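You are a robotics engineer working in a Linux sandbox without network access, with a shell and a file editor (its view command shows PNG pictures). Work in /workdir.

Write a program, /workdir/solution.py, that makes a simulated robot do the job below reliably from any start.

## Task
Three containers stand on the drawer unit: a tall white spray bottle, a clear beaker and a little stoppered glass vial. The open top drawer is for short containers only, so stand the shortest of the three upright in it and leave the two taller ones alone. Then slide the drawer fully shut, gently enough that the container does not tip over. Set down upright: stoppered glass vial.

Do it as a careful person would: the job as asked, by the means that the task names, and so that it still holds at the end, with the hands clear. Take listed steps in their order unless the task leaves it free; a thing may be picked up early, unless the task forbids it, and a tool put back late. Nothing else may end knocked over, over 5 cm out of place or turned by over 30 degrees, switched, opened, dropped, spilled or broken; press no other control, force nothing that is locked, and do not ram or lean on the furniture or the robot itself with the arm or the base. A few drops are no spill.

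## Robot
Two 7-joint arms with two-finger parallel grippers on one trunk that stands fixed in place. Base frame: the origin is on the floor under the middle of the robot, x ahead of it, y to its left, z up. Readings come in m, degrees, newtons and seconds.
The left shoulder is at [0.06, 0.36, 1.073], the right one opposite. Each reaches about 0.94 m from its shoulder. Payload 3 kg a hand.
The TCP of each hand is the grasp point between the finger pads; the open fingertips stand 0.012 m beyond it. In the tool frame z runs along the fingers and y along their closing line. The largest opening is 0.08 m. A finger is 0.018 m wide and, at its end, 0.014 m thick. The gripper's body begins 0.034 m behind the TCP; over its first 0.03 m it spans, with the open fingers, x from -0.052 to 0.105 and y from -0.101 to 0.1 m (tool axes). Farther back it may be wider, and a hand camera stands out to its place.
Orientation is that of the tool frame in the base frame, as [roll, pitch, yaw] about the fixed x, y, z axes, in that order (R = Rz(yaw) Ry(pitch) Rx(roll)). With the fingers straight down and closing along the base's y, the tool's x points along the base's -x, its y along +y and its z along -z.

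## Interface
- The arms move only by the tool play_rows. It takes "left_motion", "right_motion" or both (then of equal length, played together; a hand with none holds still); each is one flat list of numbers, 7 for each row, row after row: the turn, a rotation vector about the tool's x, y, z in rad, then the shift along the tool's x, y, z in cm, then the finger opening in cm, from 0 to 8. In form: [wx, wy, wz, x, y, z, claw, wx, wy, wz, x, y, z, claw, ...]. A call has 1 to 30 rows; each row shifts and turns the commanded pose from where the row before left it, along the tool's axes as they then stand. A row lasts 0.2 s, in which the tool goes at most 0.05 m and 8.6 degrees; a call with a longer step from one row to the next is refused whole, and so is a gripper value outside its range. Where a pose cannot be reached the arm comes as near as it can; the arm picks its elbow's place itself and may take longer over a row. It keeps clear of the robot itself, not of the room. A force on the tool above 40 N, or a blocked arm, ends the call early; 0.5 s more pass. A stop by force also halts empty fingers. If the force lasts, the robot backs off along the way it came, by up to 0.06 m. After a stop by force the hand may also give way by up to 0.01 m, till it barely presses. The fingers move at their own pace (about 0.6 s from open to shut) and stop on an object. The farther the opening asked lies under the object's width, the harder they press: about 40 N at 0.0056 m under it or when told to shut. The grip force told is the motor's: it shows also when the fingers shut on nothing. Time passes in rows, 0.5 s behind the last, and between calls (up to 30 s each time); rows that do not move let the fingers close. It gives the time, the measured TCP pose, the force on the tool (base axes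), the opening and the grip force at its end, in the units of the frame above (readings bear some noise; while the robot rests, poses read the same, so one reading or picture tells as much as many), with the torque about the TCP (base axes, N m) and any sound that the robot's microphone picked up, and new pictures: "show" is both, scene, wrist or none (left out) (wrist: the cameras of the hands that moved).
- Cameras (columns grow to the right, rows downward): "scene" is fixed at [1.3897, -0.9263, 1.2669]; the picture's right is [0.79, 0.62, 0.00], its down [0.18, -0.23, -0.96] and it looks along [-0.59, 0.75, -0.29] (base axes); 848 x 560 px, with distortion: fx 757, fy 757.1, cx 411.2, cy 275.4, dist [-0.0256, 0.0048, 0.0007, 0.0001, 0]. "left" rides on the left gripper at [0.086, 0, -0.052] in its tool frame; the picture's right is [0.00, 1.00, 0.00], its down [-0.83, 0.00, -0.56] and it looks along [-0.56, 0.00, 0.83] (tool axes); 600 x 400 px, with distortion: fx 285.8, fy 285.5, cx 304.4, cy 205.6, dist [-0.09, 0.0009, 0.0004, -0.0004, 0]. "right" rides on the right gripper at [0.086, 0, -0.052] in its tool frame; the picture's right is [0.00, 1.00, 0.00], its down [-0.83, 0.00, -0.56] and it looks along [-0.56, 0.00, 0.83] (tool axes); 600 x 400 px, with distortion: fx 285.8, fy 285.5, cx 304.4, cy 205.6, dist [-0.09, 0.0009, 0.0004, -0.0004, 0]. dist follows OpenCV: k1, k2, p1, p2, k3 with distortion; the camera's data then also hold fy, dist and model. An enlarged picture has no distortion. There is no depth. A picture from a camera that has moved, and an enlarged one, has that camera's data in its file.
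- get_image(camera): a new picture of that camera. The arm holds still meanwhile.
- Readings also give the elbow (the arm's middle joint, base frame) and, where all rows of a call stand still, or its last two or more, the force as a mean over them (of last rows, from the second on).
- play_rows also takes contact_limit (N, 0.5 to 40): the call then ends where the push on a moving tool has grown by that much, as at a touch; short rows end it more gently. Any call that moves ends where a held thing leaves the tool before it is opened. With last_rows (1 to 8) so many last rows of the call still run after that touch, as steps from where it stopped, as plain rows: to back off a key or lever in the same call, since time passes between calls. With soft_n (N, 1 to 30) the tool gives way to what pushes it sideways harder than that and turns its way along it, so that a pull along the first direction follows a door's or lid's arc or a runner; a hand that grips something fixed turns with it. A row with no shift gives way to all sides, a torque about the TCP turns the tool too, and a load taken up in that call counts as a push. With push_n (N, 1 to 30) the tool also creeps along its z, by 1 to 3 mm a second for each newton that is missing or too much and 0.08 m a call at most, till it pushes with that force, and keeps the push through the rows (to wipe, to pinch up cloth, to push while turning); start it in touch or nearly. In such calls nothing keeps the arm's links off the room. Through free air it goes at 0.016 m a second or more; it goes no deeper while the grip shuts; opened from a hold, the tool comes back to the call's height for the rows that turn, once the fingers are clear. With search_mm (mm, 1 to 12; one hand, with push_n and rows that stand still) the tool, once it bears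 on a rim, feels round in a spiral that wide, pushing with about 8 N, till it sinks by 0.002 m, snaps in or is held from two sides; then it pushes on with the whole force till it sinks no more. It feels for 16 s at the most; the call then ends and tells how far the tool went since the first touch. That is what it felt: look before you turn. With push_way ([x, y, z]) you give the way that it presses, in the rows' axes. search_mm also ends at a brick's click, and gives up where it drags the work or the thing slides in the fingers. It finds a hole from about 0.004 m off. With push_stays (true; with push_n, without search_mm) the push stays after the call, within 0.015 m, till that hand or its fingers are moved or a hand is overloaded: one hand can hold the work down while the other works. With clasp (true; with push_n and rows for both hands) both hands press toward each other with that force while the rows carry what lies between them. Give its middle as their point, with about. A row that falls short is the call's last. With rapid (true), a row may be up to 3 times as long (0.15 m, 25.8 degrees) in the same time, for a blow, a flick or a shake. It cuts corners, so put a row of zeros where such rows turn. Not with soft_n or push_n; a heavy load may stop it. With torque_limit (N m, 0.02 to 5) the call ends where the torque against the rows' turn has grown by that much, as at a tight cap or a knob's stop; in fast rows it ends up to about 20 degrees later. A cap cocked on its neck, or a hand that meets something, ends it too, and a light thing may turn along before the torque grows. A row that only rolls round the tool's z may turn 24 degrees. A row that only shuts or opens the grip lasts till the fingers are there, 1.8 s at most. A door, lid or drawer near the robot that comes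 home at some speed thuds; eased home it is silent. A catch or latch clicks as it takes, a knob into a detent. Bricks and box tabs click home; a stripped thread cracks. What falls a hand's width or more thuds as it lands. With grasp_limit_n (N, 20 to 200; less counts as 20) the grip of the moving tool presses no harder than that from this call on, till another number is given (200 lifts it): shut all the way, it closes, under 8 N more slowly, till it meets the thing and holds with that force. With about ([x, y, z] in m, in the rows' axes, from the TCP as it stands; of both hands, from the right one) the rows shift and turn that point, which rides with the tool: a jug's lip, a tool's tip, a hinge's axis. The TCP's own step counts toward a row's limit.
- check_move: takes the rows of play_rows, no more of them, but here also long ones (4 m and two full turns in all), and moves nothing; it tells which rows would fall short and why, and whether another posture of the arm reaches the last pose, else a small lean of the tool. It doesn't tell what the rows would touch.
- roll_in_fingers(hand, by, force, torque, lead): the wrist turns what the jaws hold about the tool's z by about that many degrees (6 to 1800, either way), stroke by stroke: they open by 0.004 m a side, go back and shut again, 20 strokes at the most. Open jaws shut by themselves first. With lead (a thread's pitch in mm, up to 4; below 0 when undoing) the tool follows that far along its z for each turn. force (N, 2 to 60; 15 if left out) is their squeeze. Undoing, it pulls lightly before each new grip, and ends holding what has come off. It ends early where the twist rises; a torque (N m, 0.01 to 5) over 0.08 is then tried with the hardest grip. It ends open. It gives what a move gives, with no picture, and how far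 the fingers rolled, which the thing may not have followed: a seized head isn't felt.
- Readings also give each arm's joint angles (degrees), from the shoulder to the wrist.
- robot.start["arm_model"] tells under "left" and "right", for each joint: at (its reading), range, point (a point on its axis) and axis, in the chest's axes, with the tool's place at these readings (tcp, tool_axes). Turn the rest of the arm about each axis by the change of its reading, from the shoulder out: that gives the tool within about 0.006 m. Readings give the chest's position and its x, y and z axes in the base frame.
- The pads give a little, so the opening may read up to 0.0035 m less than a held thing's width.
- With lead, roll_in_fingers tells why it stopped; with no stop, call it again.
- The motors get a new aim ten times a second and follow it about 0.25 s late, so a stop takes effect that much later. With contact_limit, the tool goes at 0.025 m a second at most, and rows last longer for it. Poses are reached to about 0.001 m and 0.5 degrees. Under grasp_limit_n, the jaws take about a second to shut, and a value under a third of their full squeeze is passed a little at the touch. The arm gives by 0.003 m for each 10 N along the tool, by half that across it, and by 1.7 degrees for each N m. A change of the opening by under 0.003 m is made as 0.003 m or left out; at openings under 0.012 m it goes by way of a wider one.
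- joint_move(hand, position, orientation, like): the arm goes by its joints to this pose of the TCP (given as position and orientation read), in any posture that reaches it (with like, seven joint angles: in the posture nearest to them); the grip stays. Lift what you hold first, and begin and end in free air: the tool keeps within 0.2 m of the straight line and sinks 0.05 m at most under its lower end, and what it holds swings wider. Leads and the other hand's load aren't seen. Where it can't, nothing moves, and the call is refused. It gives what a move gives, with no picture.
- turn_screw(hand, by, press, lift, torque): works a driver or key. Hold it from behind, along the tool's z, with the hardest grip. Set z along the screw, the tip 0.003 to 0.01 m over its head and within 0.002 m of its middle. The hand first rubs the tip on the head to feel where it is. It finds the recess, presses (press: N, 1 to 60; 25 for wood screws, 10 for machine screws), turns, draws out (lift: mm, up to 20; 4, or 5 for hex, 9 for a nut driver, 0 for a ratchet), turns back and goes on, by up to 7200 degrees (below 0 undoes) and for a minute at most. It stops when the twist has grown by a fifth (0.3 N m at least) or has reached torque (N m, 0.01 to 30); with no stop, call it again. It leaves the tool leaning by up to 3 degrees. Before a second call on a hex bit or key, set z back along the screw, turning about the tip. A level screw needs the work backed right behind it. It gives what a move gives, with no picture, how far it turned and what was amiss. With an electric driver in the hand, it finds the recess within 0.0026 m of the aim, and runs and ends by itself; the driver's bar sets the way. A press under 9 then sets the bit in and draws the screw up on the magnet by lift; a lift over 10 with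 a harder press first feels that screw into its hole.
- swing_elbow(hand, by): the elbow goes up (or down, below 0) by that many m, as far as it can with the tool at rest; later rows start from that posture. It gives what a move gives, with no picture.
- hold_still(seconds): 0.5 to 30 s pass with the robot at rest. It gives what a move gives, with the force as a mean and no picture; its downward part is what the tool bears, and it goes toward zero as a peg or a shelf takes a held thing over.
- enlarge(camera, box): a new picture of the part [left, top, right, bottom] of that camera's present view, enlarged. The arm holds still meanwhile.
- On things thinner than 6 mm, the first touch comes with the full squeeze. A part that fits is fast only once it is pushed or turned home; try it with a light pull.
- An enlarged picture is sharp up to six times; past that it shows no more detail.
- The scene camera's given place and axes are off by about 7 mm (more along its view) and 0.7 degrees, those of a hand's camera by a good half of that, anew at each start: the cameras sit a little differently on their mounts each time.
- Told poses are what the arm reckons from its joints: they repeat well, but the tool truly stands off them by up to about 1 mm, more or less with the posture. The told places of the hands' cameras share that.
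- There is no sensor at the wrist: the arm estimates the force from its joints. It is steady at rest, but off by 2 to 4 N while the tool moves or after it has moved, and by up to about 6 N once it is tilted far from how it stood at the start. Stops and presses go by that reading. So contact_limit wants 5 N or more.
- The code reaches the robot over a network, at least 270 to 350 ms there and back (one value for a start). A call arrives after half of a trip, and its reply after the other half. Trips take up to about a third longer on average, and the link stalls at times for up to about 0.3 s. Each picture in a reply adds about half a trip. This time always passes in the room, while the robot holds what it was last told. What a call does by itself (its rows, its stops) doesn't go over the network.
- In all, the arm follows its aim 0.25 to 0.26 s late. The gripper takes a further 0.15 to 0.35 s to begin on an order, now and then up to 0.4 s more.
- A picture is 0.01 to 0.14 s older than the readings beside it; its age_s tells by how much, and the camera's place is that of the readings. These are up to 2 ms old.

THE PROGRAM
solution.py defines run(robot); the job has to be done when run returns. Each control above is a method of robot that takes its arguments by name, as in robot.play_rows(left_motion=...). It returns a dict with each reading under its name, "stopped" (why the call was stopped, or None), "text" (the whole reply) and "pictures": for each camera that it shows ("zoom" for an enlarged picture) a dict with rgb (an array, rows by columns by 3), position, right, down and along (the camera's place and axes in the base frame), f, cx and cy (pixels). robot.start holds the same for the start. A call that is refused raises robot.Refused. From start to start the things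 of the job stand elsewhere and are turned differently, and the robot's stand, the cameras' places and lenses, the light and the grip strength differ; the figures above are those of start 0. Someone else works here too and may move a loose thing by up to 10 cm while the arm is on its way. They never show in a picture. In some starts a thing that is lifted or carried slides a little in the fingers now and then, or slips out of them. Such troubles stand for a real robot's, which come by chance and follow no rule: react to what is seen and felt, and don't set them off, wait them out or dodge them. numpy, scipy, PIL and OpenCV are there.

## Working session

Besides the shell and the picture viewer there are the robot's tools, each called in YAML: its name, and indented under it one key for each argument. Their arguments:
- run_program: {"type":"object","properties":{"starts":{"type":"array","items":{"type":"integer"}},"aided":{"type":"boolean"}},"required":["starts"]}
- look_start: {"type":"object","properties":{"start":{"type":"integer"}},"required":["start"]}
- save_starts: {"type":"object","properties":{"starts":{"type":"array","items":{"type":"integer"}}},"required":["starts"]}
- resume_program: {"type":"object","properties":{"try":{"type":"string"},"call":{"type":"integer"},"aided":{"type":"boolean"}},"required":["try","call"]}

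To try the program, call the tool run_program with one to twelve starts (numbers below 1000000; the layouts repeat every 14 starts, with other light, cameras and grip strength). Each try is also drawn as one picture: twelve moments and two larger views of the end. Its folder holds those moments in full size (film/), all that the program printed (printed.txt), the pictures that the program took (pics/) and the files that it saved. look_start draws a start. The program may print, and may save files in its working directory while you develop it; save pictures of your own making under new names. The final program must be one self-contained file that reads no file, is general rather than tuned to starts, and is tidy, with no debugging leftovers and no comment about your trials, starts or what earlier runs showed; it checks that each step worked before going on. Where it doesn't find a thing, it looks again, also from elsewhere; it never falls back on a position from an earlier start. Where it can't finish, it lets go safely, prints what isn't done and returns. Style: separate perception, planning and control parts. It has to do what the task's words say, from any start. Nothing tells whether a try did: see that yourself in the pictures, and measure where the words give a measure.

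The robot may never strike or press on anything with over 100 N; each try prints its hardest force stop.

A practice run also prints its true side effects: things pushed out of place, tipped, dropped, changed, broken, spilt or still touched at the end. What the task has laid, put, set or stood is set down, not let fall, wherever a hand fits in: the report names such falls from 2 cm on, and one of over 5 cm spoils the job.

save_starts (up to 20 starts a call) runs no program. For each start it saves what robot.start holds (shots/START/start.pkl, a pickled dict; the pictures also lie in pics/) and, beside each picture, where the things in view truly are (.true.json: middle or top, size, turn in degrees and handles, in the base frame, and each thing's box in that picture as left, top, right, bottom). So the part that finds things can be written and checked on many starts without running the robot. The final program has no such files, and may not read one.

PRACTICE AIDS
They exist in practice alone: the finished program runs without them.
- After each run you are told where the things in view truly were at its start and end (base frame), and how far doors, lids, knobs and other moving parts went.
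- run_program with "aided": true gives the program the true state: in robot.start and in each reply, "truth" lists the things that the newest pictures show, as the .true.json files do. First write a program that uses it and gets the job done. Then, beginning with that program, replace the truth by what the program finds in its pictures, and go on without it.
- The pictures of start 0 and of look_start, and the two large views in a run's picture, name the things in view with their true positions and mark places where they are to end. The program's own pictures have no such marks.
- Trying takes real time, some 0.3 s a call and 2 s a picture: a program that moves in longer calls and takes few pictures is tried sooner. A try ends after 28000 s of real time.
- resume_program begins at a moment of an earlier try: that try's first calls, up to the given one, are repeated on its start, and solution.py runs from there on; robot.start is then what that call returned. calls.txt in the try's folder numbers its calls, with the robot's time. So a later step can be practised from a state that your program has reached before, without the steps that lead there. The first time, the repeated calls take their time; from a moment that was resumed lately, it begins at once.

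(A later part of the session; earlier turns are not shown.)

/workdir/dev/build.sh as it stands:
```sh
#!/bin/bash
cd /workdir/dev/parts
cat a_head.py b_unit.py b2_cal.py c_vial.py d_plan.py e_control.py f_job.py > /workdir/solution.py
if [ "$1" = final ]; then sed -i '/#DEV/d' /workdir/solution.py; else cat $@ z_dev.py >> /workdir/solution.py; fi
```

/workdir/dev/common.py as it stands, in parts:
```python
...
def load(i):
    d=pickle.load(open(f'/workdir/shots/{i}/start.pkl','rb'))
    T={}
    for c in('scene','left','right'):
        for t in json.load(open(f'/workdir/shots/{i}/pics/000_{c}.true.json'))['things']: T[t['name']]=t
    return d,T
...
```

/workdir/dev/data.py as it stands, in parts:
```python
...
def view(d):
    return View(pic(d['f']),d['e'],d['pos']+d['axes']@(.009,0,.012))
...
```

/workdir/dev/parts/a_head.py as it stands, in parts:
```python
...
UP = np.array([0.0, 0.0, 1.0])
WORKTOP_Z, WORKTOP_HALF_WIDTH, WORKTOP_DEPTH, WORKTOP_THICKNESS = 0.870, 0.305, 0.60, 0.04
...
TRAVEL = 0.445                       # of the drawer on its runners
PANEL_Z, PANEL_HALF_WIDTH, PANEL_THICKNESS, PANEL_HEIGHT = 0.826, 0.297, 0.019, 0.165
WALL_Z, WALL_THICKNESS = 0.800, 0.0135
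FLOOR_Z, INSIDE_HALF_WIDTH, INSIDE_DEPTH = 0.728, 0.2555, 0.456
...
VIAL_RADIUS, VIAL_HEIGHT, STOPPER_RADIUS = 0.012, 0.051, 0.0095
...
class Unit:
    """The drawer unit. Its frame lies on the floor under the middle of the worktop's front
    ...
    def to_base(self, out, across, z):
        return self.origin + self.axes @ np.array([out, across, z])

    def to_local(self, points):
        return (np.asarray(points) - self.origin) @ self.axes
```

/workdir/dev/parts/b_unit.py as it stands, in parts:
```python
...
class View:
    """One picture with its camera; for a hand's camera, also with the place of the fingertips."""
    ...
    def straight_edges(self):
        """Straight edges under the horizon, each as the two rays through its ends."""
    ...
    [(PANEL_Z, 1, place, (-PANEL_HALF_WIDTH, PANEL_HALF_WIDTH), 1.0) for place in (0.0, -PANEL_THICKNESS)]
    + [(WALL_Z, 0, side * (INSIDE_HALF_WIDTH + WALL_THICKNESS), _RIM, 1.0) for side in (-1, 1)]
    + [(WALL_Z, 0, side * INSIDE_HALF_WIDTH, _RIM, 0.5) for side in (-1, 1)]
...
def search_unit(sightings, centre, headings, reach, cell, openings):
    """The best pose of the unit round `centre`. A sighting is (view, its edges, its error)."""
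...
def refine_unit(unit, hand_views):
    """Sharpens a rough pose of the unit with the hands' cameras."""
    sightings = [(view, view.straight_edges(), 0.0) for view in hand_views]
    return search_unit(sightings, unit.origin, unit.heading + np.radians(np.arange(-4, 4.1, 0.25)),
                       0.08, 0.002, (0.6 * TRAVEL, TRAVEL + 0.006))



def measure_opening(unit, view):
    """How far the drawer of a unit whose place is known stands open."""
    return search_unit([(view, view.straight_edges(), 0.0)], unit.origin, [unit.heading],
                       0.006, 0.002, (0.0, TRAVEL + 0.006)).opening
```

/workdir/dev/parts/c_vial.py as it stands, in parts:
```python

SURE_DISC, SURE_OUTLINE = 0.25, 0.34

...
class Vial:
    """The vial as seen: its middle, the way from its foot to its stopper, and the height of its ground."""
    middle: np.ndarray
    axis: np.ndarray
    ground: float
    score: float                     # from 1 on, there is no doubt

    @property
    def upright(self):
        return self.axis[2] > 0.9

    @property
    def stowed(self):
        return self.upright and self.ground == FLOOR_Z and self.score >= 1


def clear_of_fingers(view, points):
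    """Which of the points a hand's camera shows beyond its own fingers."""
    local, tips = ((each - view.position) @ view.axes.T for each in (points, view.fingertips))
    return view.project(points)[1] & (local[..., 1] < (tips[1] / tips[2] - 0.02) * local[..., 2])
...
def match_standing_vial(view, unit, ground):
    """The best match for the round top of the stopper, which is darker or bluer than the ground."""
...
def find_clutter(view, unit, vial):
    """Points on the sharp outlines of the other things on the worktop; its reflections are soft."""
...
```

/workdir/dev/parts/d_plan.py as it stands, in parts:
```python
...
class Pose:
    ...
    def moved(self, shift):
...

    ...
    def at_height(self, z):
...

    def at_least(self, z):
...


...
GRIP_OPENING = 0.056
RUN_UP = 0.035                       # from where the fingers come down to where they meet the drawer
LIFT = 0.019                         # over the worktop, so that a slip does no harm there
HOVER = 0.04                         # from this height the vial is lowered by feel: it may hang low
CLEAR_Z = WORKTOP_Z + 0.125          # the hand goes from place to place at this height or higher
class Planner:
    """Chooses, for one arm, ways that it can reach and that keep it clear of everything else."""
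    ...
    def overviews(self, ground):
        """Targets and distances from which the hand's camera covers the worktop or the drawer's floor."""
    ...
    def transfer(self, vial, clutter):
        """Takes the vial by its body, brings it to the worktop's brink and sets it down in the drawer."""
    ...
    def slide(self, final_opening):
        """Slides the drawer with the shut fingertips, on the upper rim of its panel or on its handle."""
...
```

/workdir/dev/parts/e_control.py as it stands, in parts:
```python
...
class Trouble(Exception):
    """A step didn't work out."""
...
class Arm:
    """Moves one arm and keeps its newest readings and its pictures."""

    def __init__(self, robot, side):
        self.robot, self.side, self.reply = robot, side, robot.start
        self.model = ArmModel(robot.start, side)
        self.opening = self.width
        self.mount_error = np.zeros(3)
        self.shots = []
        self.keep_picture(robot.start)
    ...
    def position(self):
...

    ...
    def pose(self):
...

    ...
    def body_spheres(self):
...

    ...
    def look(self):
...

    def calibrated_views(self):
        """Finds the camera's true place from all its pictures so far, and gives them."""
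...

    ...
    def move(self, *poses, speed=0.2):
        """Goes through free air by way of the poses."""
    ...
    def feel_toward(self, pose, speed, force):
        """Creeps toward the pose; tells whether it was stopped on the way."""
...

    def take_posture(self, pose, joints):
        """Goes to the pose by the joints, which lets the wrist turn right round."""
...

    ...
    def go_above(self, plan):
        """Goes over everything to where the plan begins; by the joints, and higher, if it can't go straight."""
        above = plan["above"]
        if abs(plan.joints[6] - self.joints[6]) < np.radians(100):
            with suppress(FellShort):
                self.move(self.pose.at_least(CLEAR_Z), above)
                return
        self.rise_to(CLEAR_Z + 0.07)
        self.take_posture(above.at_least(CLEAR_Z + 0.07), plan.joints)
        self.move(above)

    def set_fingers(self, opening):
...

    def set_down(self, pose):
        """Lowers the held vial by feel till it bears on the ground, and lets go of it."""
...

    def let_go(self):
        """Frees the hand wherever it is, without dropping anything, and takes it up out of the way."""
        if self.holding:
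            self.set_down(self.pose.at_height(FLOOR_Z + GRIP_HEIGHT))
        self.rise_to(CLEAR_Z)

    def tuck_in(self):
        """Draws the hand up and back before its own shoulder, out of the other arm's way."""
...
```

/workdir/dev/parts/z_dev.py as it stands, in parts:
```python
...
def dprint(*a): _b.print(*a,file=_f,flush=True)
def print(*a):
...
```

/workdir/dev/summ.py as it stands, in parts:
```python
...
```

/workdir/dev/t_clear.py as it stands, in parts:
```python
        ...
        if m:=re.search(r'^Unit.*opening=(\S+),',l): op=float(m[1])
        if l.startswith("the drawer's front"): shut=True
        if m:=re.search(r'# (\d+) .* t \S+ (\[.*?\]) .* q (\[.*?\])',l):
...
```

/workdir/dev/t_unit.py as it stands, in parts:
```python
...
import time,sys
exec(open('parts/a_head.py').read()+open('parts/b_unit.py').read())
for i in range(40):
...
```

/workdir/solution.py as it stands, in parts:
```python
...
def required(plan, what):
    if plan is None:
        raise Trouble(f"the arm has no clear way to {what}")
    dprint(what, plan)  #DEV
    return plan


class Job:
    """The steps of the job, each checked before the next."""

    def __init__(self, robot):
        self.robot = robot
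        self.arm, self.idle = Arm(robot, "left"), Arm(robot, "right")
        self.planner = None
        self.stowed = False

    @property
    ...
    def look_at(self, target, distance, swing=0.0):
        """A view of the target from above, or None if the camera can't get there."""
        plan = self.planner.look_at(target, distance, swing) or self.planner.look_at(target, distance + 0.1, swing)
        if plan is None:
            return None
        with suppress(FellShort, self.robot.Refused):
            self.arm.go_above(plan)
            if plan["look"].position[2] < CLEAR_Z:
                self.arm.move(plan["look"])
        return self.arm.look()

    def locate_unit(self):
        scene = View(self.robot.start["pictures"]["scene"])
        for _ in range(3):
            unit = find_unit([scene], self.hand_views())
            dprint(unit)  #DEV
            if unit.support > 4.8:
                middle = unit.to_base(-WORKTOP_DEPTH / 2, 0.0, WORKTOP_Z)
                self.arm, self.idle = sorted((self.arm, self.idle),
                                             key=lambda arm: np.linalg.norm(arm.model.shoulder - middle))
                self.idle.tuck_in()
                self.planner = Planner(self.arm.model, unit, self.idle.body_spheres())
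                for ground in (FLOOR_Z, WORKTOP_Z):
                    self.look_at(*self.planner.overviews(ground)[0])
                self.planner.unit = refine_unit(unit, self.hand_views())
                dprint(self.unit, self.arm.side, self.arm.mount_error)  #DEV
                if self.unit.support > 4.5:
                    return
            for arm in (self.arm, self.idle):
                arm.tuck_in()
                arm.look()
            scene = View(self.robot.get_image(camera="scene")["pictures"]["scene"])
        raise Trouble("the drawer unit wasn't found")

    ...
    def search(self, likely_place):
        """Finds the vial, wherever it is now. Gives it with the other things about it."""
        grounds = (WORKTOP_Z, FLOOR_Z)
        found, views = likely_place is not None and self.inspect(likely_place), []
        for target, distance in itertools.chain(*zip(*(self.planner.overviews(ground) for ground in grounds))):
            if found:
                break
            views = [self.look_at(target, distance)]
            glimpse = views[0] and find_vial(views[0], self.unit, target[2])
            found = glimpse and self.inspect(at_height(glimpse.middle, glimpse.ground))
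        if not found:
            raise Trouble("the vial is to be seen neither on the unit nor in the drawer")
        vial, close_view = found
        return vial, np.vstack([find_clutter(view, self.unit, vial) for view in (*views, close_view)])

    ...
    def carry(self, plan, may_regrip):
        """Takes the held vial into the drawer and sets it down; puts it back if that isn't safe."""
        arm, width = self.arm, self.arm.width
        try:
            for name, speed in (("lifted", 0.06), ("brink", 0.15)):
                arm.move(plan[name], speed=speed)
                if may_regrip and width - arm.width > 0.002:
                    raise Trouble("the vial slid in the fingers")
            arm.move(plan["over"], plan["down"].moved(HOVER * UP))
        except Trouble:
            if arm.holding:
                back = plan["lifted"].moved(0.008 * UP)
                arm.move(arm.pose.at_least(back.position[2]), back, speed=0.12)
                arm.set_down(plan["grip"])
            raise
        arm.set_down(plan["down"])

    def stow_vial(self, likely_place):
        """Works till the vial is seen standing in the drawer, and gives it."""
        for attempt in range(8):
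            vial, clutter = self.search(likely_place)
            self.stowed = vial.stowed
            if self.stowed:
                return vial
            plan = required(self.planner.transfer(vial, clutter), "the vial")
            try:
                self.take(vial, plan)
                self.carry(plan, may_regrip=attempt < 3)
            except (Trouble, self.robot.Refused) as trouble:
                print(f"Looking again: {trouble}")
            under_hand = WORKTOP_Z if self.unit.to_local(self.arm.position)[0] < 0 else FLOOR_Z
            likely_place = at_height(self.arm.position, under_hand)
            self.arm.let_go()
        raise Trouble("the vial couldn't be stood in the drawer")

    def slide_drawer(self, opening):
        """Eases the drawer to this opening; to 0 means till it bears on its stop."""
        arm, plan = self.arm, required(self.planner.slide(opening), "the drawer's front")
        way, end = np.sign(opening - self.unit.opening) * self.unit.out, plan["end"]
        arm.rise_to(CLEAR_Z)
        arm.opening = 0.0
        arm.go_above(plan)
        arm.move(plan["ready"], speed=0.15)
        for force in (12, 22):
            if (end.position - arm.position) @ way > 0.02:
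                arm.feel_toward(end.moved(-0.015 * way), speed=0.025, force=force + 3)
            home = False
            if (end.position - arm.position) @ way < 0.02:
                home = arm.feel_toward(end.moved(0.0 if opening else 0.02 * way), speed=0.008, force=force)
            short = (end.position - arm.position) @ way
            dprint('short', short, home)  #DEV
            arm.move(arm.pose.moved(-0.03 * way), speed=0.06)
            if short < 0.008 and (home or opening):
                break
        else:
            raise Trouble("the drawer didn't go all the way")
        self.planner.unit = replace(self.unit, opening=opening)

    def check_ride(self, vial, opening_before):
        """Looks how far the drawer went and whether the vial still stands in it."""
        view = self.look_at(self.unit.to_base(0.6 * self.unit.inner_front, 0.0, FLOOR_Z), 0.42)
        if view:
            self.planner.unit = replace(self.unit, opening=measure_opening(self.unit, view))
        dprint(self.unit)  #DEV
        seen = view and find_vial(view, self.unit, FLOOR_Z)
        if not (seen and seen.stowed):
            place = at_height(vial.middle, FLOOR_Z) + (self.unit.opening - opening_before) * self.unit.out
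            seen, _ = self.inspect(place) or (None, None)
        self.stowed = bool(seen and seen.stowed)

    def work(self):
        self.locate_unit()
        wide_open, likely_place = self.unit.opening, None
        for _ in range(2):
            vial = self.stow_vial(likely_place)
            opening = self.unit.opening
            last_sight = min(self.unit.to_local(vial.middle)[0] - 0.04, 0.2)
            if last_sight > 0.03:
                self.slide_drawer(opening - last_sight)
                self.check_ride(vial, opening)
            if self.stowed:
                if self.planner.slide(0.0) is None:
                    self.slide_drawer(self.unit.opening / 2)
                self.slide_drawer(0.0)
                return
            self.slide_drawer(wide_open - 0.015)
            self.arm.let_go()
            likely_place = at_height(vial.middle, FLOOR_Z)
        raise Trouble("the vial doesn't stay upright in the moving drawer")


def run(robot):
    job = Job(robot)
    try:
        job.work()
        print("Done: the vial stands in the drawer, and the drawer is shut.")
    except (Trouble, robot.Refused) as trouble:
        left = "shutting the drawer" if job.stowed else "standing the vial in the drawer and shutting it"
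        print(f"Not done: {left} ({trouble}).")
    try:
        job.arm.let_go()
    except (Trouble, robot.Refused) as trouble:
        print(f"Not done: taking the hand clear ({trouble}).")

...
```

```bash
cd /workdir/dev && python summ.py 013; OPENBLAS_NUM_THREADS=1 python t_clear.py 013; grep -h -o "the left [a-z]* leant[^']*" ../runs/013*/dev.txt
```

```text
42 U0.423/7.7 U0.445/7.6 s2.0 s2.6 s3.5 w23.5@889 w23.5@928 w23.5@759 <INJ drawer True stopper toward 162 [ 0.24 -0.03]> s.5 l1.1 l1.0 w21.9@745 w21.9@764 w21.9@764 w21.9@785 w21.9@785 w21.9@745 l1.3 w21.9@745 w21.9@764 w21.9@763 w21.9@797 w21.9@797 w21.9@760 w21.9@760 s3.3 sh1F U0.250/7.6 s2.8 click sh1T
43 U0.447/7.1 U0.445/7.8 s2.4 s2.5 s3.2 w23.2@889 w23.2@929 w22.4@757 <INJ drawer True stopper toward -174 [ 0.25 -0.08]> s.5 l1.0 l1.4 w21.3@746 <Looking again: stopped in row 3 (left hand): the held thing left the tool; the commanded pose is now the measu> l1.3 w21.6@745 w21.6@764 w21.6@765 <Looking again: stopped in row 10 (left hand): the held thing left the tool; the commanded pose is now the meas> l1.3 w21.8@746 w21.8@763 w21.8@765 w21.0@796 w21.0@796 w21.0@759 s3.1 sh-1F U0.328/7.8 s3.0 sh21F click sh2T
46 U0.435/9.9 U0.445/9.1 s2.8 s2.5 s3.1 w23.6@890 w23.6@927 w23.6@757 <INJ drawer True stopper toward -124 [ 0.14 -0.08]> s.5 l.7 l1.3 w21.3@745 w21.3@764 w21.3@764 w21.3@786 w20.9@745 l1.3 w22.4@745 w22.4@764 w22.4@764 w22.4@794 w22.4@796 w22.4@757 s3.3 sh1F U0.250/9.1 s3.2 click sh1T
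52 U0.447/7.8 U0.445/8.0 s2.7 s2.6 s3.3 w23.6@890 w23.6@928 w23.6@758 <INJ drawer True stopper toward -143 [ 0.21 -0.12]> s.6 l.7 l1.3 w22.0@745 w22.0@764 w22.0@764 w22.0@796 w22.0@760 w22.0@760 s3.4 sh0F U0.326/8.0 s2.6 click sh0T
53 U0.411/7.0 U0.423/6.8 s2.1 s1.9 s2.7 w22.7@890 w22.7@929 w22.7@899 <INJ drawer False stopper toward -85 [-0.06 -0.19]> l.7 l1.3 w21.8@887 w21.6@906 w21.6@907 w21.8@795 w21.6@759 s2.8 sh1F U0.282/6.8 s2.1 click sh2T
54 U0.435/7.7 U0.445/8.0 s1.9 s2.7 s3.7 w23.4@888 w23.4@928 w23.4@758 <INJ drawer True stopper toward -152 [ 0.19 -0.09]> s.6 l.8 l1.5 w21.0@745 w21.0@763 w21.0@764 w21.0@797 w21.0@760 w21.0@760 s3.4 sh1F U0.332/8.0 s2.2 click sh0T
55 U0.435/6.7 U0.443/7.3 s2.0 s2.3 s2.9 w22.3@889 w22.0@928 w22.0@901 <INJ drawer False stopper toward -134 [-0.16 -0.05]> l1.0 l1.2 w21.2@887 w21.2@906 w20.0@906 w19.7@784 w19.7@749 w19.7@748 l1.4 w22.0@745 w22.0@764 w22.0@764 w22.0@794 w22.0@796 w22.0@756 s3.0 sh1F U0.252/7.3 s3.0 click sh2T
57 U0.435/9.0 U0.443/8.2 s2.6 s2.4 s3.0 w23.1@889 w23.1@928 w22.4@759 <INJ drawer True stopper toward 176 [ 0.17 -0.09]> s.7 l.2 l.9 l.3 l1.0 l1.2 w20.9@745 w20.9@764 w20.9@764 w20.9@796 w20.9@758 s3.1 sh0F U0.330/8.2 s3.3 sh21F click sh-1T
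013 42 0 [(51, 9, '#53', 'stow', 11), (69, 9, '#66', 'shut', -30)]
013 43 1 [(49, 5, '#58', 'stow', -37), (68, 9, '#72', 'shut', -7)]
013 46 4 [(45, 9, '#52', 'stow', 16), (63, 9, '#64', 'shut', -28)]
013 52 10 [(10, 3, '#35', 'stow', -52), (71, 9, '#46', 'shut', 1)]
013 53 11 [(49, 9, '#31', 'stow', -44), (68, 9, '#45', 'shut', -3)]
013 54 12 [(15, 3, '#34', 'stow', -49), (67, 9, '#48', 'shut', -2)]
013 55 13 [(52, 9, '#53', 'stow', 15), (67, 9, '#66', 'shut', -1)]
013 57 1 [(46, 9, '#45', 'stow', -39), (64, 9, '#55', 'shut', 1)]
```

```bash
cd /workdir/dev; for r in 013_start57 013_start43; do grep -B3 -A4 -m1 "^short 0.02" ../runs/$r/dev.txt | sed -E 's/ w 0.0 \S+//; s/ +/ /g' | cut -c1-190; done; cat > t_open.py <<'E'
from data import *
import multiprocessing as mp
D=pickle.load(open('data.pkl','rb'))
if len(sys.argv)>1: exec(sys.argv[1])
def one(r):
    G=[d for d in D if d['run']==r]; u=Unit(*G[0]['unit']); txt=open(f'/workdir/runs/{r}/dev.txt').read()
    out=[measure_opening(u,view(G[0]))-TRAVEL]
    f=refine_unit(u,[view(G[0]),view(G[1])]); out+=[f.opening-TRAVEL]
    d=G[-1]
    if d['w']<.01 and d['truth'] and G[-2]['truth']:
        op=TRAVEL+(np.array(d['truth'][0])-G[-2]['truth'][0])@u.out
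        if 'INJ ride' not in txt: out.append(measure_opening(u,view(d))-op)
    return r,np.round(1000*np.array(out)),np.round(1000*u.to_local(f.origin)[:2])
R=mp.Pool().map(one,sorted({d['run'] for d in D if d['run']>'007'}))
print(len(R),[r for r in R if np.abs(r[1]).max()>5 or np.abs(r[2]).max()>5])
E
OPENBLAS_NUM_THREADS=1 python data.py;  OPENBLAS_NUM_THREADS=1 python t_open.py; OPENBLAS_NUM_THREADS=1 python t_open.py "DRAWER_EDGES+=[(WALL_Z,1,-PANEL_THICKNESS-WALL_THICKNESS,(-INSIDE_HALF_WIDTH,INSIDE_HALF_WIDTH),.5)]"; cp $(ls ../runs/013_start53/pics/*_left.png | sed -n 2p) ../v/a.png
```

```text
 # 64 play_ t 168.3 [0.5864, -0.0586, 0.7654] [179.8, -75.8, 45.2] F [-1.0, -5.6, 0.2] q [54, 65, 2, 77, -75, 86, -38] 
 # 65 play_ t 175.1 [0.6915, 0.0466, 0.7656] [-179.9, -75.9, 44.9] F [-1.7, -5.1, -0.2] q [44, 63, -3, 80, -82, 75, -38] 
 # 66 play_ t 178.0 [0.7263, 0.0815, 0.7655] [180.0, -75.9, 45.0] F [-1.4, -4.6, -1.5] q [40, 64, -5, 78, -84, 71, -39] 
short 0.020962266468905533 False
 # 67 play_ t 179.7 [0.7065, 0.063, 0.7658] [-179.8, -76.0, 45.0] F [0.8, 1.1, -0.4] q [42, 64, -4, 80, -83, 73, -38] 
 # 68 play_ t 181.9 [0.73, 0.0827, 0.7657] [-179.7, -75.9, 44.8] F [-3.5, -2.6, 0.3] q [40, 65, -5, 78, -84, 71, -40] 
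 # 69 play_ t 186.7 [0.7429, 0.0953, 0.7657] [-179.8, -75.8, 44.8] F [0.1, -1.0, 0.3] q [39, 65, -6, 77, -84, 69, -40] stopped in row 19 (left hand): the force on the tool changed by as much
short -0.0005337796791655513 True
 # 82 play_ t 208.8 [0.5878, -0.058, 0.7678] [179.7, -67.8, 35.4] F [-0.4, -9.1, 0.5] q [55, 56, -3, 90, -77, 69, -37] 
 # 83 play_ t 215.6 [0.6919, 0.0472, 0.7677] [179.6, -67.9, 35.4] F [0.3, -8.9, 0.0] q [46, 56, -10, 90, -84, 57, -37] 
 # 84 play_ t 218.4 [0.7261, 0.0829, 0.7677] [179.8, -68.0, 35.3] F [3.3, -8.5, 0.9] q [42, 58, -12, 88, -86, 53, -38] 
short 0.02114330013243755 False
 # 85 play_ t 220.0 [0.7056, 0.0652, 0.7657] [180.0, -67.9, 35.3] F [2.1, -3.1, 0.3] q [44, 57, -11, 90, -85, 55, -37] 
 # 86 play_ t 222.2 [0.7323, 0.0858, 0.7681] [-179.9, -67.9, 34.8] F [1.0, -4.5, -0.2] q [42, 58, -12, 87, -87, 53, -38] 
 # 87 play_ t 227.0 [0.7417, 0.0946, 0.769] [-180.0, -67.9, 34.9] F [-0.4, -3.3, 1.8] q [41, 58, -12, 86, -87, 52, -39] stopped in row 20 (left hand): the force on the tool changed by as muc
short 0.0018392850060447575 True
632
33 [('008_start47', array([ 3.,  0., -1.]), array([0., 6.])), ('008_start50', array([1., 2., 0.]), array([2., 6.])), ('011_start50', array([3., 2.]), array([2., 6.])), ('011_start51', array([-19.,  -2.]), array([0., 0.])), ('012_start47', array([3., 2.]), array([-2.,  6.]))]
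33 [('008_start47', array([ 3.,  0., -1.]), array([0., 6.])), ('008_start50', array([1., 2., 0.]), array([2., 6.])), ('011_start50', array([3., 2.]), array([2., 6.])), ('012_start47', array([3., 2.]), array([-2.,  6.]))]
```

View /workdir/v/a.png

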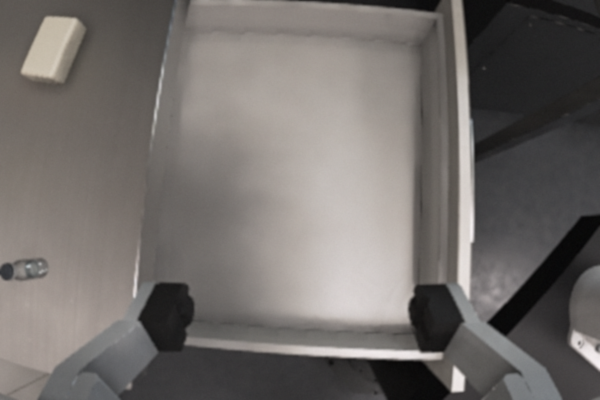

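```bash
cd /workdir/dev; python - <<'E'
s=open('parts/b_unit.py').read()
s=s.replace('''    + [(WALL_Z, 0, side * (INSIDE''','''    + [(WALL_Z, 1, -PANEL_THICKNESS - WALL_THICKNESS, (-INSIDE_HALF_WIDTH, INSIDE_HALF_WIDTH), 0.5)]
    + [(WALL_Z, 0, side * (INSIDE''',1)
a=s.index('def measure_opening')
s=s[:a]+'''def measure_opening(unit, view, least):
    """How far the drawer of a unit whose place is known stands open, if by `least` or more."""
    seen = search_unit([(view, view.straight_edges(), 0.0)], unit.origin, [unit.heading],
                       0.006, 0.002, (least, TRAVEL + 0.006))
    return max(seen.opening, least)

'''
open('parts/b_unit.py','w').write(s)
s=open('parts/c_vial.py').read()
s=s.replace('''    @property
    def stowed(self):
        return self.upright and self.ground == FLOOR_Z and self.score >= 1
''','''    @property
    def sure(self):
        return self.score >= 1

    @property
    def place(self):
        return at_height(self.middle, self.ground)

    @property
    def stowed(self):
        return self.sure and self.upright and self.ground == FLOOR_Z
''').replace('    score: float                     # from 1 on, there is no doubt','    score: float').replace('SURE_DISC, SURE_OUTLINE = 0.25, 0.34','SURE_DISC, SURE_OUTLINE = 0.25, 0.34     # the raw scores from which a match leaves no doubt')
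open('parts/c_vial.py','w').write(s)
s=open('parts/d_plan.py').read()
s=s.replace('RUN_UP = 0.035 ','RUN_UP = 0.042 ')
open('parts/d_plan.py','w').write('\n'+s)
s=open('parts/e_control.py').read()
s=s.replace('''        self.take_posture(above.at_least(CLEAR_Z + 0.07), plan.joints)
''','''        with suppress(self.robot.Refused):
            self.take_posture(above.at_least(CLEAR_Z + 0.07), plan.joints)
''')
s=s.replace('''    def let_go(self):''','''    def ease_along(self, way, end, beyond, force):
        """Pushes slowly along `way`, and more slowly still round `end`, up to `beyond` past it; then backs
        off. Gives how far short of `end` the hand stayed, and whether something stopped it."""
        stopped = self.feel_toward(end.moved(-0.015 * way), speed=0.025, force=force + 3)
        if (end.position - self.position) @ way < 0.03:
            stopped = self.feel_toward(end.moved(beyond * way), speed=0.008, force=force)
        short = (end.position - self.position) @ way
        dprint('short', short, stopped)  #DEV
        self.move(self.pose.moved(-RUN_UP * way), speed=0.06)
        return short, stopped

    def let_go(self):''')
open('parts/e_control.py','w').write(s)
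E
cat > parts/f_job.py <<'E'


# ======================================================================================
# The job
# ======================================================================================

ROUGH_SUPPORT, FINE_SUPPORT = 4.8, 4.5   # so much of the unit's edges must be seen to trust its pose
CLOSE_LOOK = 0.24                        # the camera's distance
ATTEMPTS = 8


def required(plan, what):
    if plan is None:
        raise Trouble(f"the arm has no clear way to {what}")
    dprint(what, plan)  #DEV
    return plan


class Job:
    """The steps of the job, each checked before the next."""

    def __init__(self, robot):
        self.robot = robot
        self.arm, self.idle = Arm(robot, "left"), Arm(robot, "right")
        self.planner = None
        self.stowed = False

    @property
    def unit(self):
        return self.planner.unit

    def hand_views(self):
        return self.arm.calibrated_views() + self.idle.calibrated_views()

    def look_at(self, target, distance, swing=0.0):
        """A view of the target from above, or None if the camera can't get there."""
        plan = self.planner.look_at(target, distance, swing) or self.planner.look_at(target, distance + 0.1, swing)
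        if plan is None:
            return None
        with suppress(FellShort):
            self.arm.go_above(plan)
            if plan["look"].position[2] < CLEAR_Z:
                self.arm.move(plan["look"])
        return self.arm.look()

    def locate_unit(self):
        """Finds the drawer unit, picks the arm nearer to it, and measures the unit from close by."""
        scene = View(self.robot.start["pictures"]["scene"])
        for _ in range(3):
            unit = find_unit([scene], self.hand_views())
            dprint(unit)  #DEV
            if unit.support > ROUGH_SUPPORT:
                middle = unit.to_base(-WORKTOP_DEPTH / 2, 0.0, WORKTOP_Z)
                self.arm, self.idle = sorted((self.arm, self.idle),
                                             key=lambda arm: np.linalg.norm(arm.model.shoulder - middle))
                self.idle.tuck_in()
                self.planner = Planner(self.arm.model, unit, self.idle.body_spheres())
                for ground in (FLOOR_Z, WORKTOP_Z):
                    self.look_at(*self.planner.overviews(ground)[0])
                self.planner.unit = refine_unit(unit, self.hand_views())
                dprint(self.unit, self.arm.side, self.arm.mount_error)  #DEV
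                if self.unit.support > FINE_SUPPORT:
                    return
            for arm in (self.arm, self.idle):
                arm.tuck_in()
                arm.look()
            scene = View(self.robot.get_image(camera="scene")["pictures"]["scene"])
        raise Trouble("the drawer unit wasn't found")

    def inspect(self, place):
        """Looks closely at a place on the ground. Gives the vial there and the view of it, or two Nones."""
        for swing in (0.0, 0.5, -0.5):
            view = self.look_at(place, CLOSE_LOOK, swing)
            vial = view and find_vial(view, self.unit, ground=place[2])
            if vial and vial.sure and np.linalg.norm(vial.place - place) < 0.03:
                return vial, view
            if vial:
                place = vial.place
            elif swing:
                break
        return None, None

    def leads(self, likely_place):
        """Places where the vial may be, each with the views that suggest it; looks about for more as needed."""
        if likely_place is not None:
            yield likely_place, []
        in_turns = zip(self.planner.overviews(WORKTOP_Z), self.planner.overviews(FLOOR_Z))
        for target, distance in itertools.chain.from_iterable(in_turns):
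            view = self.look_at(target, distance)
            glimpse = view and find_vial(view, self.unit, ground=target[2])
            if glimpse:
                yield glimpse.place, [view]

    def search(self, likely_place):
        """Finds the vial, wherever it is now. Gives it with the outlines of the things about it."""
        for place, views in self.leads(likely_place):
            vial, close_view = self.inspect(place)
            if vial:
                return vial, np.vstack([find_clutter(view, self.unit, vial) for view in (*views, close_view)])
        raise Trouble("the vial is to be seen neither on the unit nor in the drawer")

    def take(self, vial, plan, wary):
        """Grips the vial, after a last look to see that it still stands where it was."""
        arm, grip = self.arm, plan["grip"]
        arm.opening = GRIP_OPENING
        arm.go_above(plan)
        arm.move(plan["near"], speed=0.12)
        if vial.upright:
            seen = match_standing_vial(arm.look(), self.unit, vial.ground)
            dprint('     match_near 0 [] [] %.1f' % seen.score, seen.middle)  #DEV
            if np.linalg.norm(seen.place - vial.place) < 0.01 and seen.score > 0.5:
                grip = grip.moved(seen.place - vial.place)
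            elif seen.sure or wary:
                raise Trouble("the vial is no longer seen where it was")
        arm.move(grip, speed=0.07)
        arm.set_fingers(0.0)
        if abs(arm.width - 2 * VIAL_RADIUS) > 0.005:
            raise Trouble("the fingers didn't close on the vial's body")

    def carry(self, plan, wary):
        """Takes the held vial into the drawer and sets it down; puts it back if that isn't safe."""
        arm, width = self.arm, self.arm.width
        try:
            for name, speed in (("lifted", 0.06), ("brink", 0.15)):
                arm.move(plan[name], speed=speed)
                if not arm.holding or wary and width - arm.width > 0.002:
                    raise Trouble("the vial slid in the fingers")
            arm.move(plan["over"], plan["down"].moved(HOVER * UP))
        except Trouble:
            if arm.holding:
                back = plan["lifted"].moved(0.008 * UP)
                arm.move(arm.pose.at_least(back.position[2]), back, speed=0.12)
                arm.set_down(plan["grip"])
            raise
        arm.set_down(plan["down"])

    def stow_vial(self, likely_place):
        """Works till the vial is seen standing in the drawer, and gives it."""
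        for attempt in itertools.count():
            vial, clutter = self.search(likely_place)
            self.stowed = vial.stowed
            if self.stowed:
                return vial
            if attempt == ATTEMPTS:
                raise Trouble("the vial couldn't be stood in the drawer")
            plan, wary = required(self.planner.transfer(vial, clutter), "the vial"), attempt < ATTEMPTS / 2
            try:
                self.take(vial, plan, wary)
                self.carry(plan, wary)
            except Trouble as trouble:
                print(f"Looking again: {trouble}.")
            under_hand = WORKTOP_Z if self.unit.to_local(self.arm.position)[0] < 0 else FLOOR_Z
            likely_place = at_height(self.arm.position, under_hand)
            self.arm.let_go()

    def slide_drawer(self, opening):
        """Eases the drawer to this opening; to 0 means till it is felt to bear on its stop."""
        arm, plan = self.arm, required(self.planner.slide(opening), "the drawer's front")
        way, to_stop = np.sign(opening - self.unit.opening) * self.unit.out, opening == 0
        arm.opening = 0.0
        arm.go_above(plan)
        arm.move(plan["ready"], speed=0.15)
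        for force in (12, 22):
            short, stopped = arm.ease_along(way, plan["end"], beyond=0.02 if to_stop else 0.0, force=force)
            if short < 0.008 and (stopped or not to_stop):
                self.planner.unit = replace(self.unit, opening=opening)
                return
        raise Trouble("the drawer didn't go all the way")

    def check_ride(self, vial, opening_before):
        """Looks how far the drawer went and whether the vial still stands in it."""
        seen, view = None, self.look_at(self.unit.to_base(0.6 * self.unit.inner_front, 0.0, FLOOR_Z), 0.42)
        if view:
            opening = measure_opening(self.unit, view, least=self.unit.opening - 0.01)
            self.planner.unit = replace(self.unit, opening=opening)
            dprint(self.unit)  #DEV
            seen = find_vial(view, self.unit, FLOOR_Z)
        if not (seen and seen.stowed):
            seen, _ = self.inspect(vial.place + (self.unit.opening - opening_before) * self.unit.out)
        self.stowed = bool(seen and seen.stowed)

    def shut_drawer(self, vial):
        """Shuts the drawer, with a halt just before the vial goes out of sight. If it isn't seen standing
        then, the drawer is opened again. Tells whether it is shut."""
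        opening = self.unit.opening
        in_sight = min(self.unit.to_local(vial.middle)[0] - 0.04, 0.2)
        if in_sight > 0.03:
            self.slide_drawer(opening - in_sight)
            self.check_ride(vial, opening)
        if not self.stowed:
            print("Looking again: the vial isn't seen standing after the drawer moved.")
            self.slide_drawer(opening - 0.015)
            return False
        if self.planner.slide(0.0) is None:
            self.slide_drawer(self.unit.opening / 2)
        self.slide_drawer(0.0)
        return True

    def work(self):
        self.locate_unit()
        likely_place = None
        for _ in range(3):
            vial = self.stow_vial(likely_place)
            if self.shut_drawer(vial):
                return
            likely_place = vial.place
        raise Trouble("the vial doesn't stay upright in the moving drawer")


def run(robot):
    job = Job(robot)
    try:
        job.work()
        print("Done: the vial stands in the drawer, and the drawer is shut.")
    except (Trouble, robot.Refused) as trouble:
        undone = "shutting the drawer" if job.stowed else "standing the vial in the drawer and shutting it"
        print(f"Not done: {undone} ({trouble}).")
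    try:
        job.arm.let_go()
    except (Trouble, robot.Refused) as trouble:
        print(f"Not done: taking the hand clear ({trouble}).")
E
cat > parts/x_blind.py <<'E'

_fv=find_vial; _n=[0]; _fu=find_unit; _m=[0]
def find_vial(view,unit,ground):
    _n[0]+=1; v=_fv(view,unit,ground)
    return v if _n[0]>6 else None
def find_unit(*a):
    _m[0]+=1; u=_fu(*a); dprint('INJ',round(u.support,1))
    return u if _m[0]>1 else replace(u,support=0.0)
E
./build.sh x_blind.py; OPENBLAS_NUM_THREADS=1 python t_plan.py | cut -d'|' -f2- | sort | uniq -c | tail -n +1 | cut -c1-90
```

```text
      2  0.9 0.9 1.0 1.0 | 0.9 1.0 1.0 1.0 | 0.9 0.7 1.0 1.0
      1  0.9 1.0 1.0 1.0 | 0.9 1.0 1.0 1.0 | 0.9 0.7 1.0 1.0
      1  0.9 1.0 1.0 1.0 | 1.0 1.0 1.0 1.0 | 1.0 1.0 1.0 1.0
      1  1.0 0.9 1.0 1.0 | 1.0 0.8 1.0 1.0 | 1.0 0.6 1.0 1.0
      1  1.0 0.9 1.0 1.0 | 1.0 0.9 1.0 1.0 | 1.0 0.7 1.0 1.0
      1  1.0 1.0 1.0 1.0 | 1.0 1.0 1.0 1.0 | 1.0 0.9 1.0 1.0
      7  1.0 1.0 1.0 1.0 | 1.0 1.0 1.0 1.0 | 1.0 1.0 1.0 1.0
      1 [[-164.0, 164.0], [-99.0, 99.0], [-164.0, 164.0], [6.0, 174.0], [-164.0, 164.0], [
```

run_program:
  starts: [56,58,63,65]
  aided: true

```text
start 56: the program ran to its end; ended at 169 s after 62 calls; force stops 0; side effects: none; picture: runs/014_start56/film.png
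truly, at the start (base frame, m): stoppered vial middle [0.935, 0.267, 0.894], turned -135.0 degrees; top supply unit drawer inside top [0.75, 0.043, 0.728], turned -45.0 degrees; top supply unit drawer middle [0.705, -0.002, 0.744], slid to 0.445 (shut 0.0, open 0.445)
truly, at the end (base frame, m): stoppered vial middle [1.104, 0.323, 0.752], turned -155.0 degrees; top supply unit drawer middle [1.02, 0.313, 0.744], slid to -0.0 (shut 0.0, open 0.445); cleanroom sponge middle [1.059, 0.183, 0.883]; inspection lamp button middle [0.499, -0.685, 1.177], slid to -0.0 (shut 0.0, open 0.004); waste beaker middle [1.135, 0.282, 0.917], turned -135.0 degrees; rubber stopper middle [1.104, 0.323, 0.775], turned -155.0 degrees
truly, parts that move: top supply unit drawer slides from 0 (shut) to 445 (open) mm: 445 at the start, -0 to 445 on the way, -0 at the end; inspection lamp button slides from 0 (shut) to 4 (open) mm: -0 at the start, -0 to -0 on the way, -0 at the end; second supply unit drawer slides from 0 (shut) to 445 (open) mm: 0 at the start, 0 to 0 on the way, 0 at the end; third supply unit drawer slides from 0 (shut) to 445 (open) mm: 0 at the start, 0 to 0 on the way, 0 at the end
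Done: the vial stands in the drawer, and the drawer is shut.

start 58: the program ran to its end; ended at 168 s after 63 calls; force stops 0; side effects: none; picture: runs/014_start58/film.png
truly, at the start (base frame, m): stoppered vial middle [0.772, 0.359, 0.894], turned -135.0 degrees; top supply unit drawer inside top [0.715, 0.008, 0.728], turned -45.0 degrees; top supply unit drawer middle [0.67, -0.037, 0.744], slid to 0.445 (shut 0.0, open 0.445); rubber stopper middle [0.772, 0.359, 0.916], turned -135.0 degrees
truly, at the end (base frame, m): stoppered vial middle [1.038, 0.26, 0.752], turned -167.0 degrees; top supply unit drawer middle [0.984, 0.277, 0.744], slid to -0.0 (shut 0.0, open 0.445); cleanroom sponge middle [1.024, 0.147, 0.883]; waste beaker middle [0.971, 0.375, 0.917], turned -135.0 degrees; inspection lamp button middle [0.464, -0.72, 1.177], slid to -0.0 (shut 0.0, open 0.004); rubber stopper middle [1.038, 0.26, 0.775], turned -167.0 degrees
truly, parts that move: top supply unit drawer slides from 0 (shut) to 445 (open) mm: 445 at the start, -0 to 445 on the way, -0 at the end; inspection lamp button slides from 0 (shut) to 4 (open) mm: -0 at the start, -0 to -0 on the way, -0 at the end; alcohol spray bottle trigger turns from 0 (shut) to 20 (open) degrees: -0 at the start, -0 to -0 on the way, -0 at the end; second supply unit drawer slides from 0 (shut) to 445 (open) mm: 0 at the start, 0 to 0 on the way, 0 at the end; third supply unit drawer slides from 0 (shut) to 445 (open) mm: 0 at the start, 0 to 0 on the way, 0 at the end
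Done: the vial stands in the drawer, and the drawer is shut.

start 63: the program ran to its end; ended at 160 s after 58 calls; force stops 0; side effects: none; picture: runs/014_start63/film.png
truly, at the start (base frame, m): stoppered vial middle [0.796, 0.123, 0.894], turned -135.0 degrees; top supply unit drawer inside top [0.609, -0.098, 0.728], turned -45.0 degrees; top supply unit drawer middle [0.564, -0.143, 0.744], slid to 0.445 (shut 0.0, open 0.445); rubber stopper middle [0.796, 0.123, 0.916], turned -135.0 degrees; cleanroom sponge middle [0.918, 0.041, 0.883]
truly, at the end (base frame, m): stoppered vial middle [0.901, 0.125, 0.752], turned -161.0 degrees; top supply unit drawer middle [0.878, 0.171, 0.744], slid to -0.0 (shut 0.0, open 0.445); cleanroom sponge middle [0.918, 0.041, 0.883]; rubber stopper middle [0.901, 0.125, 0.775], turned -161.0 degrees; waste beaker middle [0.995, 0.139, 0.917], turned -135.0 degrees
truly, parts that move: top supply unit drawer slides from 0 (shut) to 445 (open) mm: 445 at the start, 0 to 445 on the way, -0 at the end; alcohol spray bottle trigger turns from 0 (shut) to 20 (open) degrees: -0 at the start, -0 to -0 on the way, -0 at the end; second supply unit drawer slides from 0 (shut) to 445 (open) mm: 0 at the start, 0 to 0 on the way, 0 at the end; third supply unit drawer slides from 0 (shut) to 445 (open) mm: 0 at the start, 0 to 0 on the way, 0 at the end
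Done: the vial stands in the drawer, and the drawer is shut.

start 65: the program ran to its end; ended at 166 s after 59 calls; force stops 0; side effects: none; picture: runs/014_start65/film.png
truly, at the start (base frame, m): stoppered vial middle [0.437, 0.8, 0.894], turned -90.0 degrees; top supply unit drawer inside top [0.5, 0.511, 0.728], turned 0.0 degrees; top supply unit drawer middle [0.5, 0.447, 0.744], slid to 0.445 (shut 0.0, open 0.445); rubber stopper middle [0.437, 0.8, 0.916], turned -90.0 degrees
truly, at the end (base frame, m): stoppered vial middle [0.601, 0.877, 0.752], turned -144.0 degrees; top supply unit drawer middle [0.5, 0.892, 0.744], slid to -0.0 (shut 0.0, open 0.445); cleanroom sponge middle [0.62, 0.828, 0.883]; rubber stopper middle [0.601, 0.877, 0.775], turned -144.0 degrees; waste beaker middle [0.567, 0.952, 0.917], turned -90.0 degrees; inspection lamp button middle [0.837, -0.181, 1.177], slid to -0.0 (shut 0.0, open 0.004)
truly, parts that move: top supply unit drawer slides from 0 (shut) to 445 (open) mm: 445 at the start, -0 to 445 on the way, -0 at the end; inspection lamp button slides from 0 (shut) to 4 (open) mm: -0 at the start, -0 to -0 on the way, -0 at the end; digital scale tare button slides from 0 (shut) to 2 (open) mm: -0 at the start, -0 to -0 on the way, -0 at the end; second supply unit drawer slides from 0 (shut) to 445 (open) mm: 0 at the start, 0 to 0 on the way, 0 at the end; third supply unit drawer slides from 0 (shut) to 445 (open) mm: 0 at the start, 0 to 0 on the way, 0 at the end
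Done: the vial stands in the drawer, and the drawer is shut.
```

```bash
cd /workdir/dev && python summ.py 014; OPENBLAS_NUM_THREADS=1 python t_clear.py 014; grep -h -o "the left [a-z]* leant[^']*" ../runs/014*/dev.txt
```

```text
56 <INJ 7.1> U0.435/0.0 <INJ 13.5> U0.435/13. U0.443/12. s2.0 l.3 s1.6 l.4 s2.8 l.2 s2.0 s2.8 n3.7 w23.3@890 w23.1@909 w23.3@909 w23.1@787 w23.1@748 s3.3 sh1F U0.332/12. s2.7 click sh0T
58 <INJ 8.7> U0.423/0.0 <INJ 14.7> U0.447/14. U0.447/11. s3.1 s.3 s2.8 l.3 s.3 l.2 s1.9 s2.7 n3.2 w23.7@889 w23.7@908 w23.7@909 w23.7@787 w23.7@748 s3.3 sh1F U0.291/11. s3.4 click sh1T
63 <INJ 6.9> U0.423/0.0 <INJ 12.5> U0.435/12. U0.443/11. s1.5 l.1 s1.3 l.2 s2.0 l.1 s1.4 s2.1 n2.7 w22.0@890 w22.0@909 w22.0@908 w21.6@787 w21.6@750 s2.8 sh1F U0.253/11. s2.2 click sh1T
65 <INJ 7.6> U0.435/0.0 <INJ 10.3> U0.435/10. U0.445/9.7 s2.2 l.2 s1.9 l.2 s2.8 l.1 s1.8 s2.6 n3.6 w22.3@890 w22.3@909 w22.3@909 w22.3@788 w22.3@748 s3.9 sh0F U0.250/9.7 s2.8 click sh2T
014 56 0 [(60, 9, '#31', 'stow', -7), (69, 9, '#48', 'shut', -5)]
014 58 2 [(62, 5, '#36', 'stow', 0), (69, 9, '#47', 'shut', -8)]
014 63 7 [(54, 5, '#36', 'stow', 0), (64, 9, '#46', 'shut', -31)]
014 65 9 [(63, 9, '#36', 'stow', 52), (67, 9, '#46', 'shut', 120)]
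```

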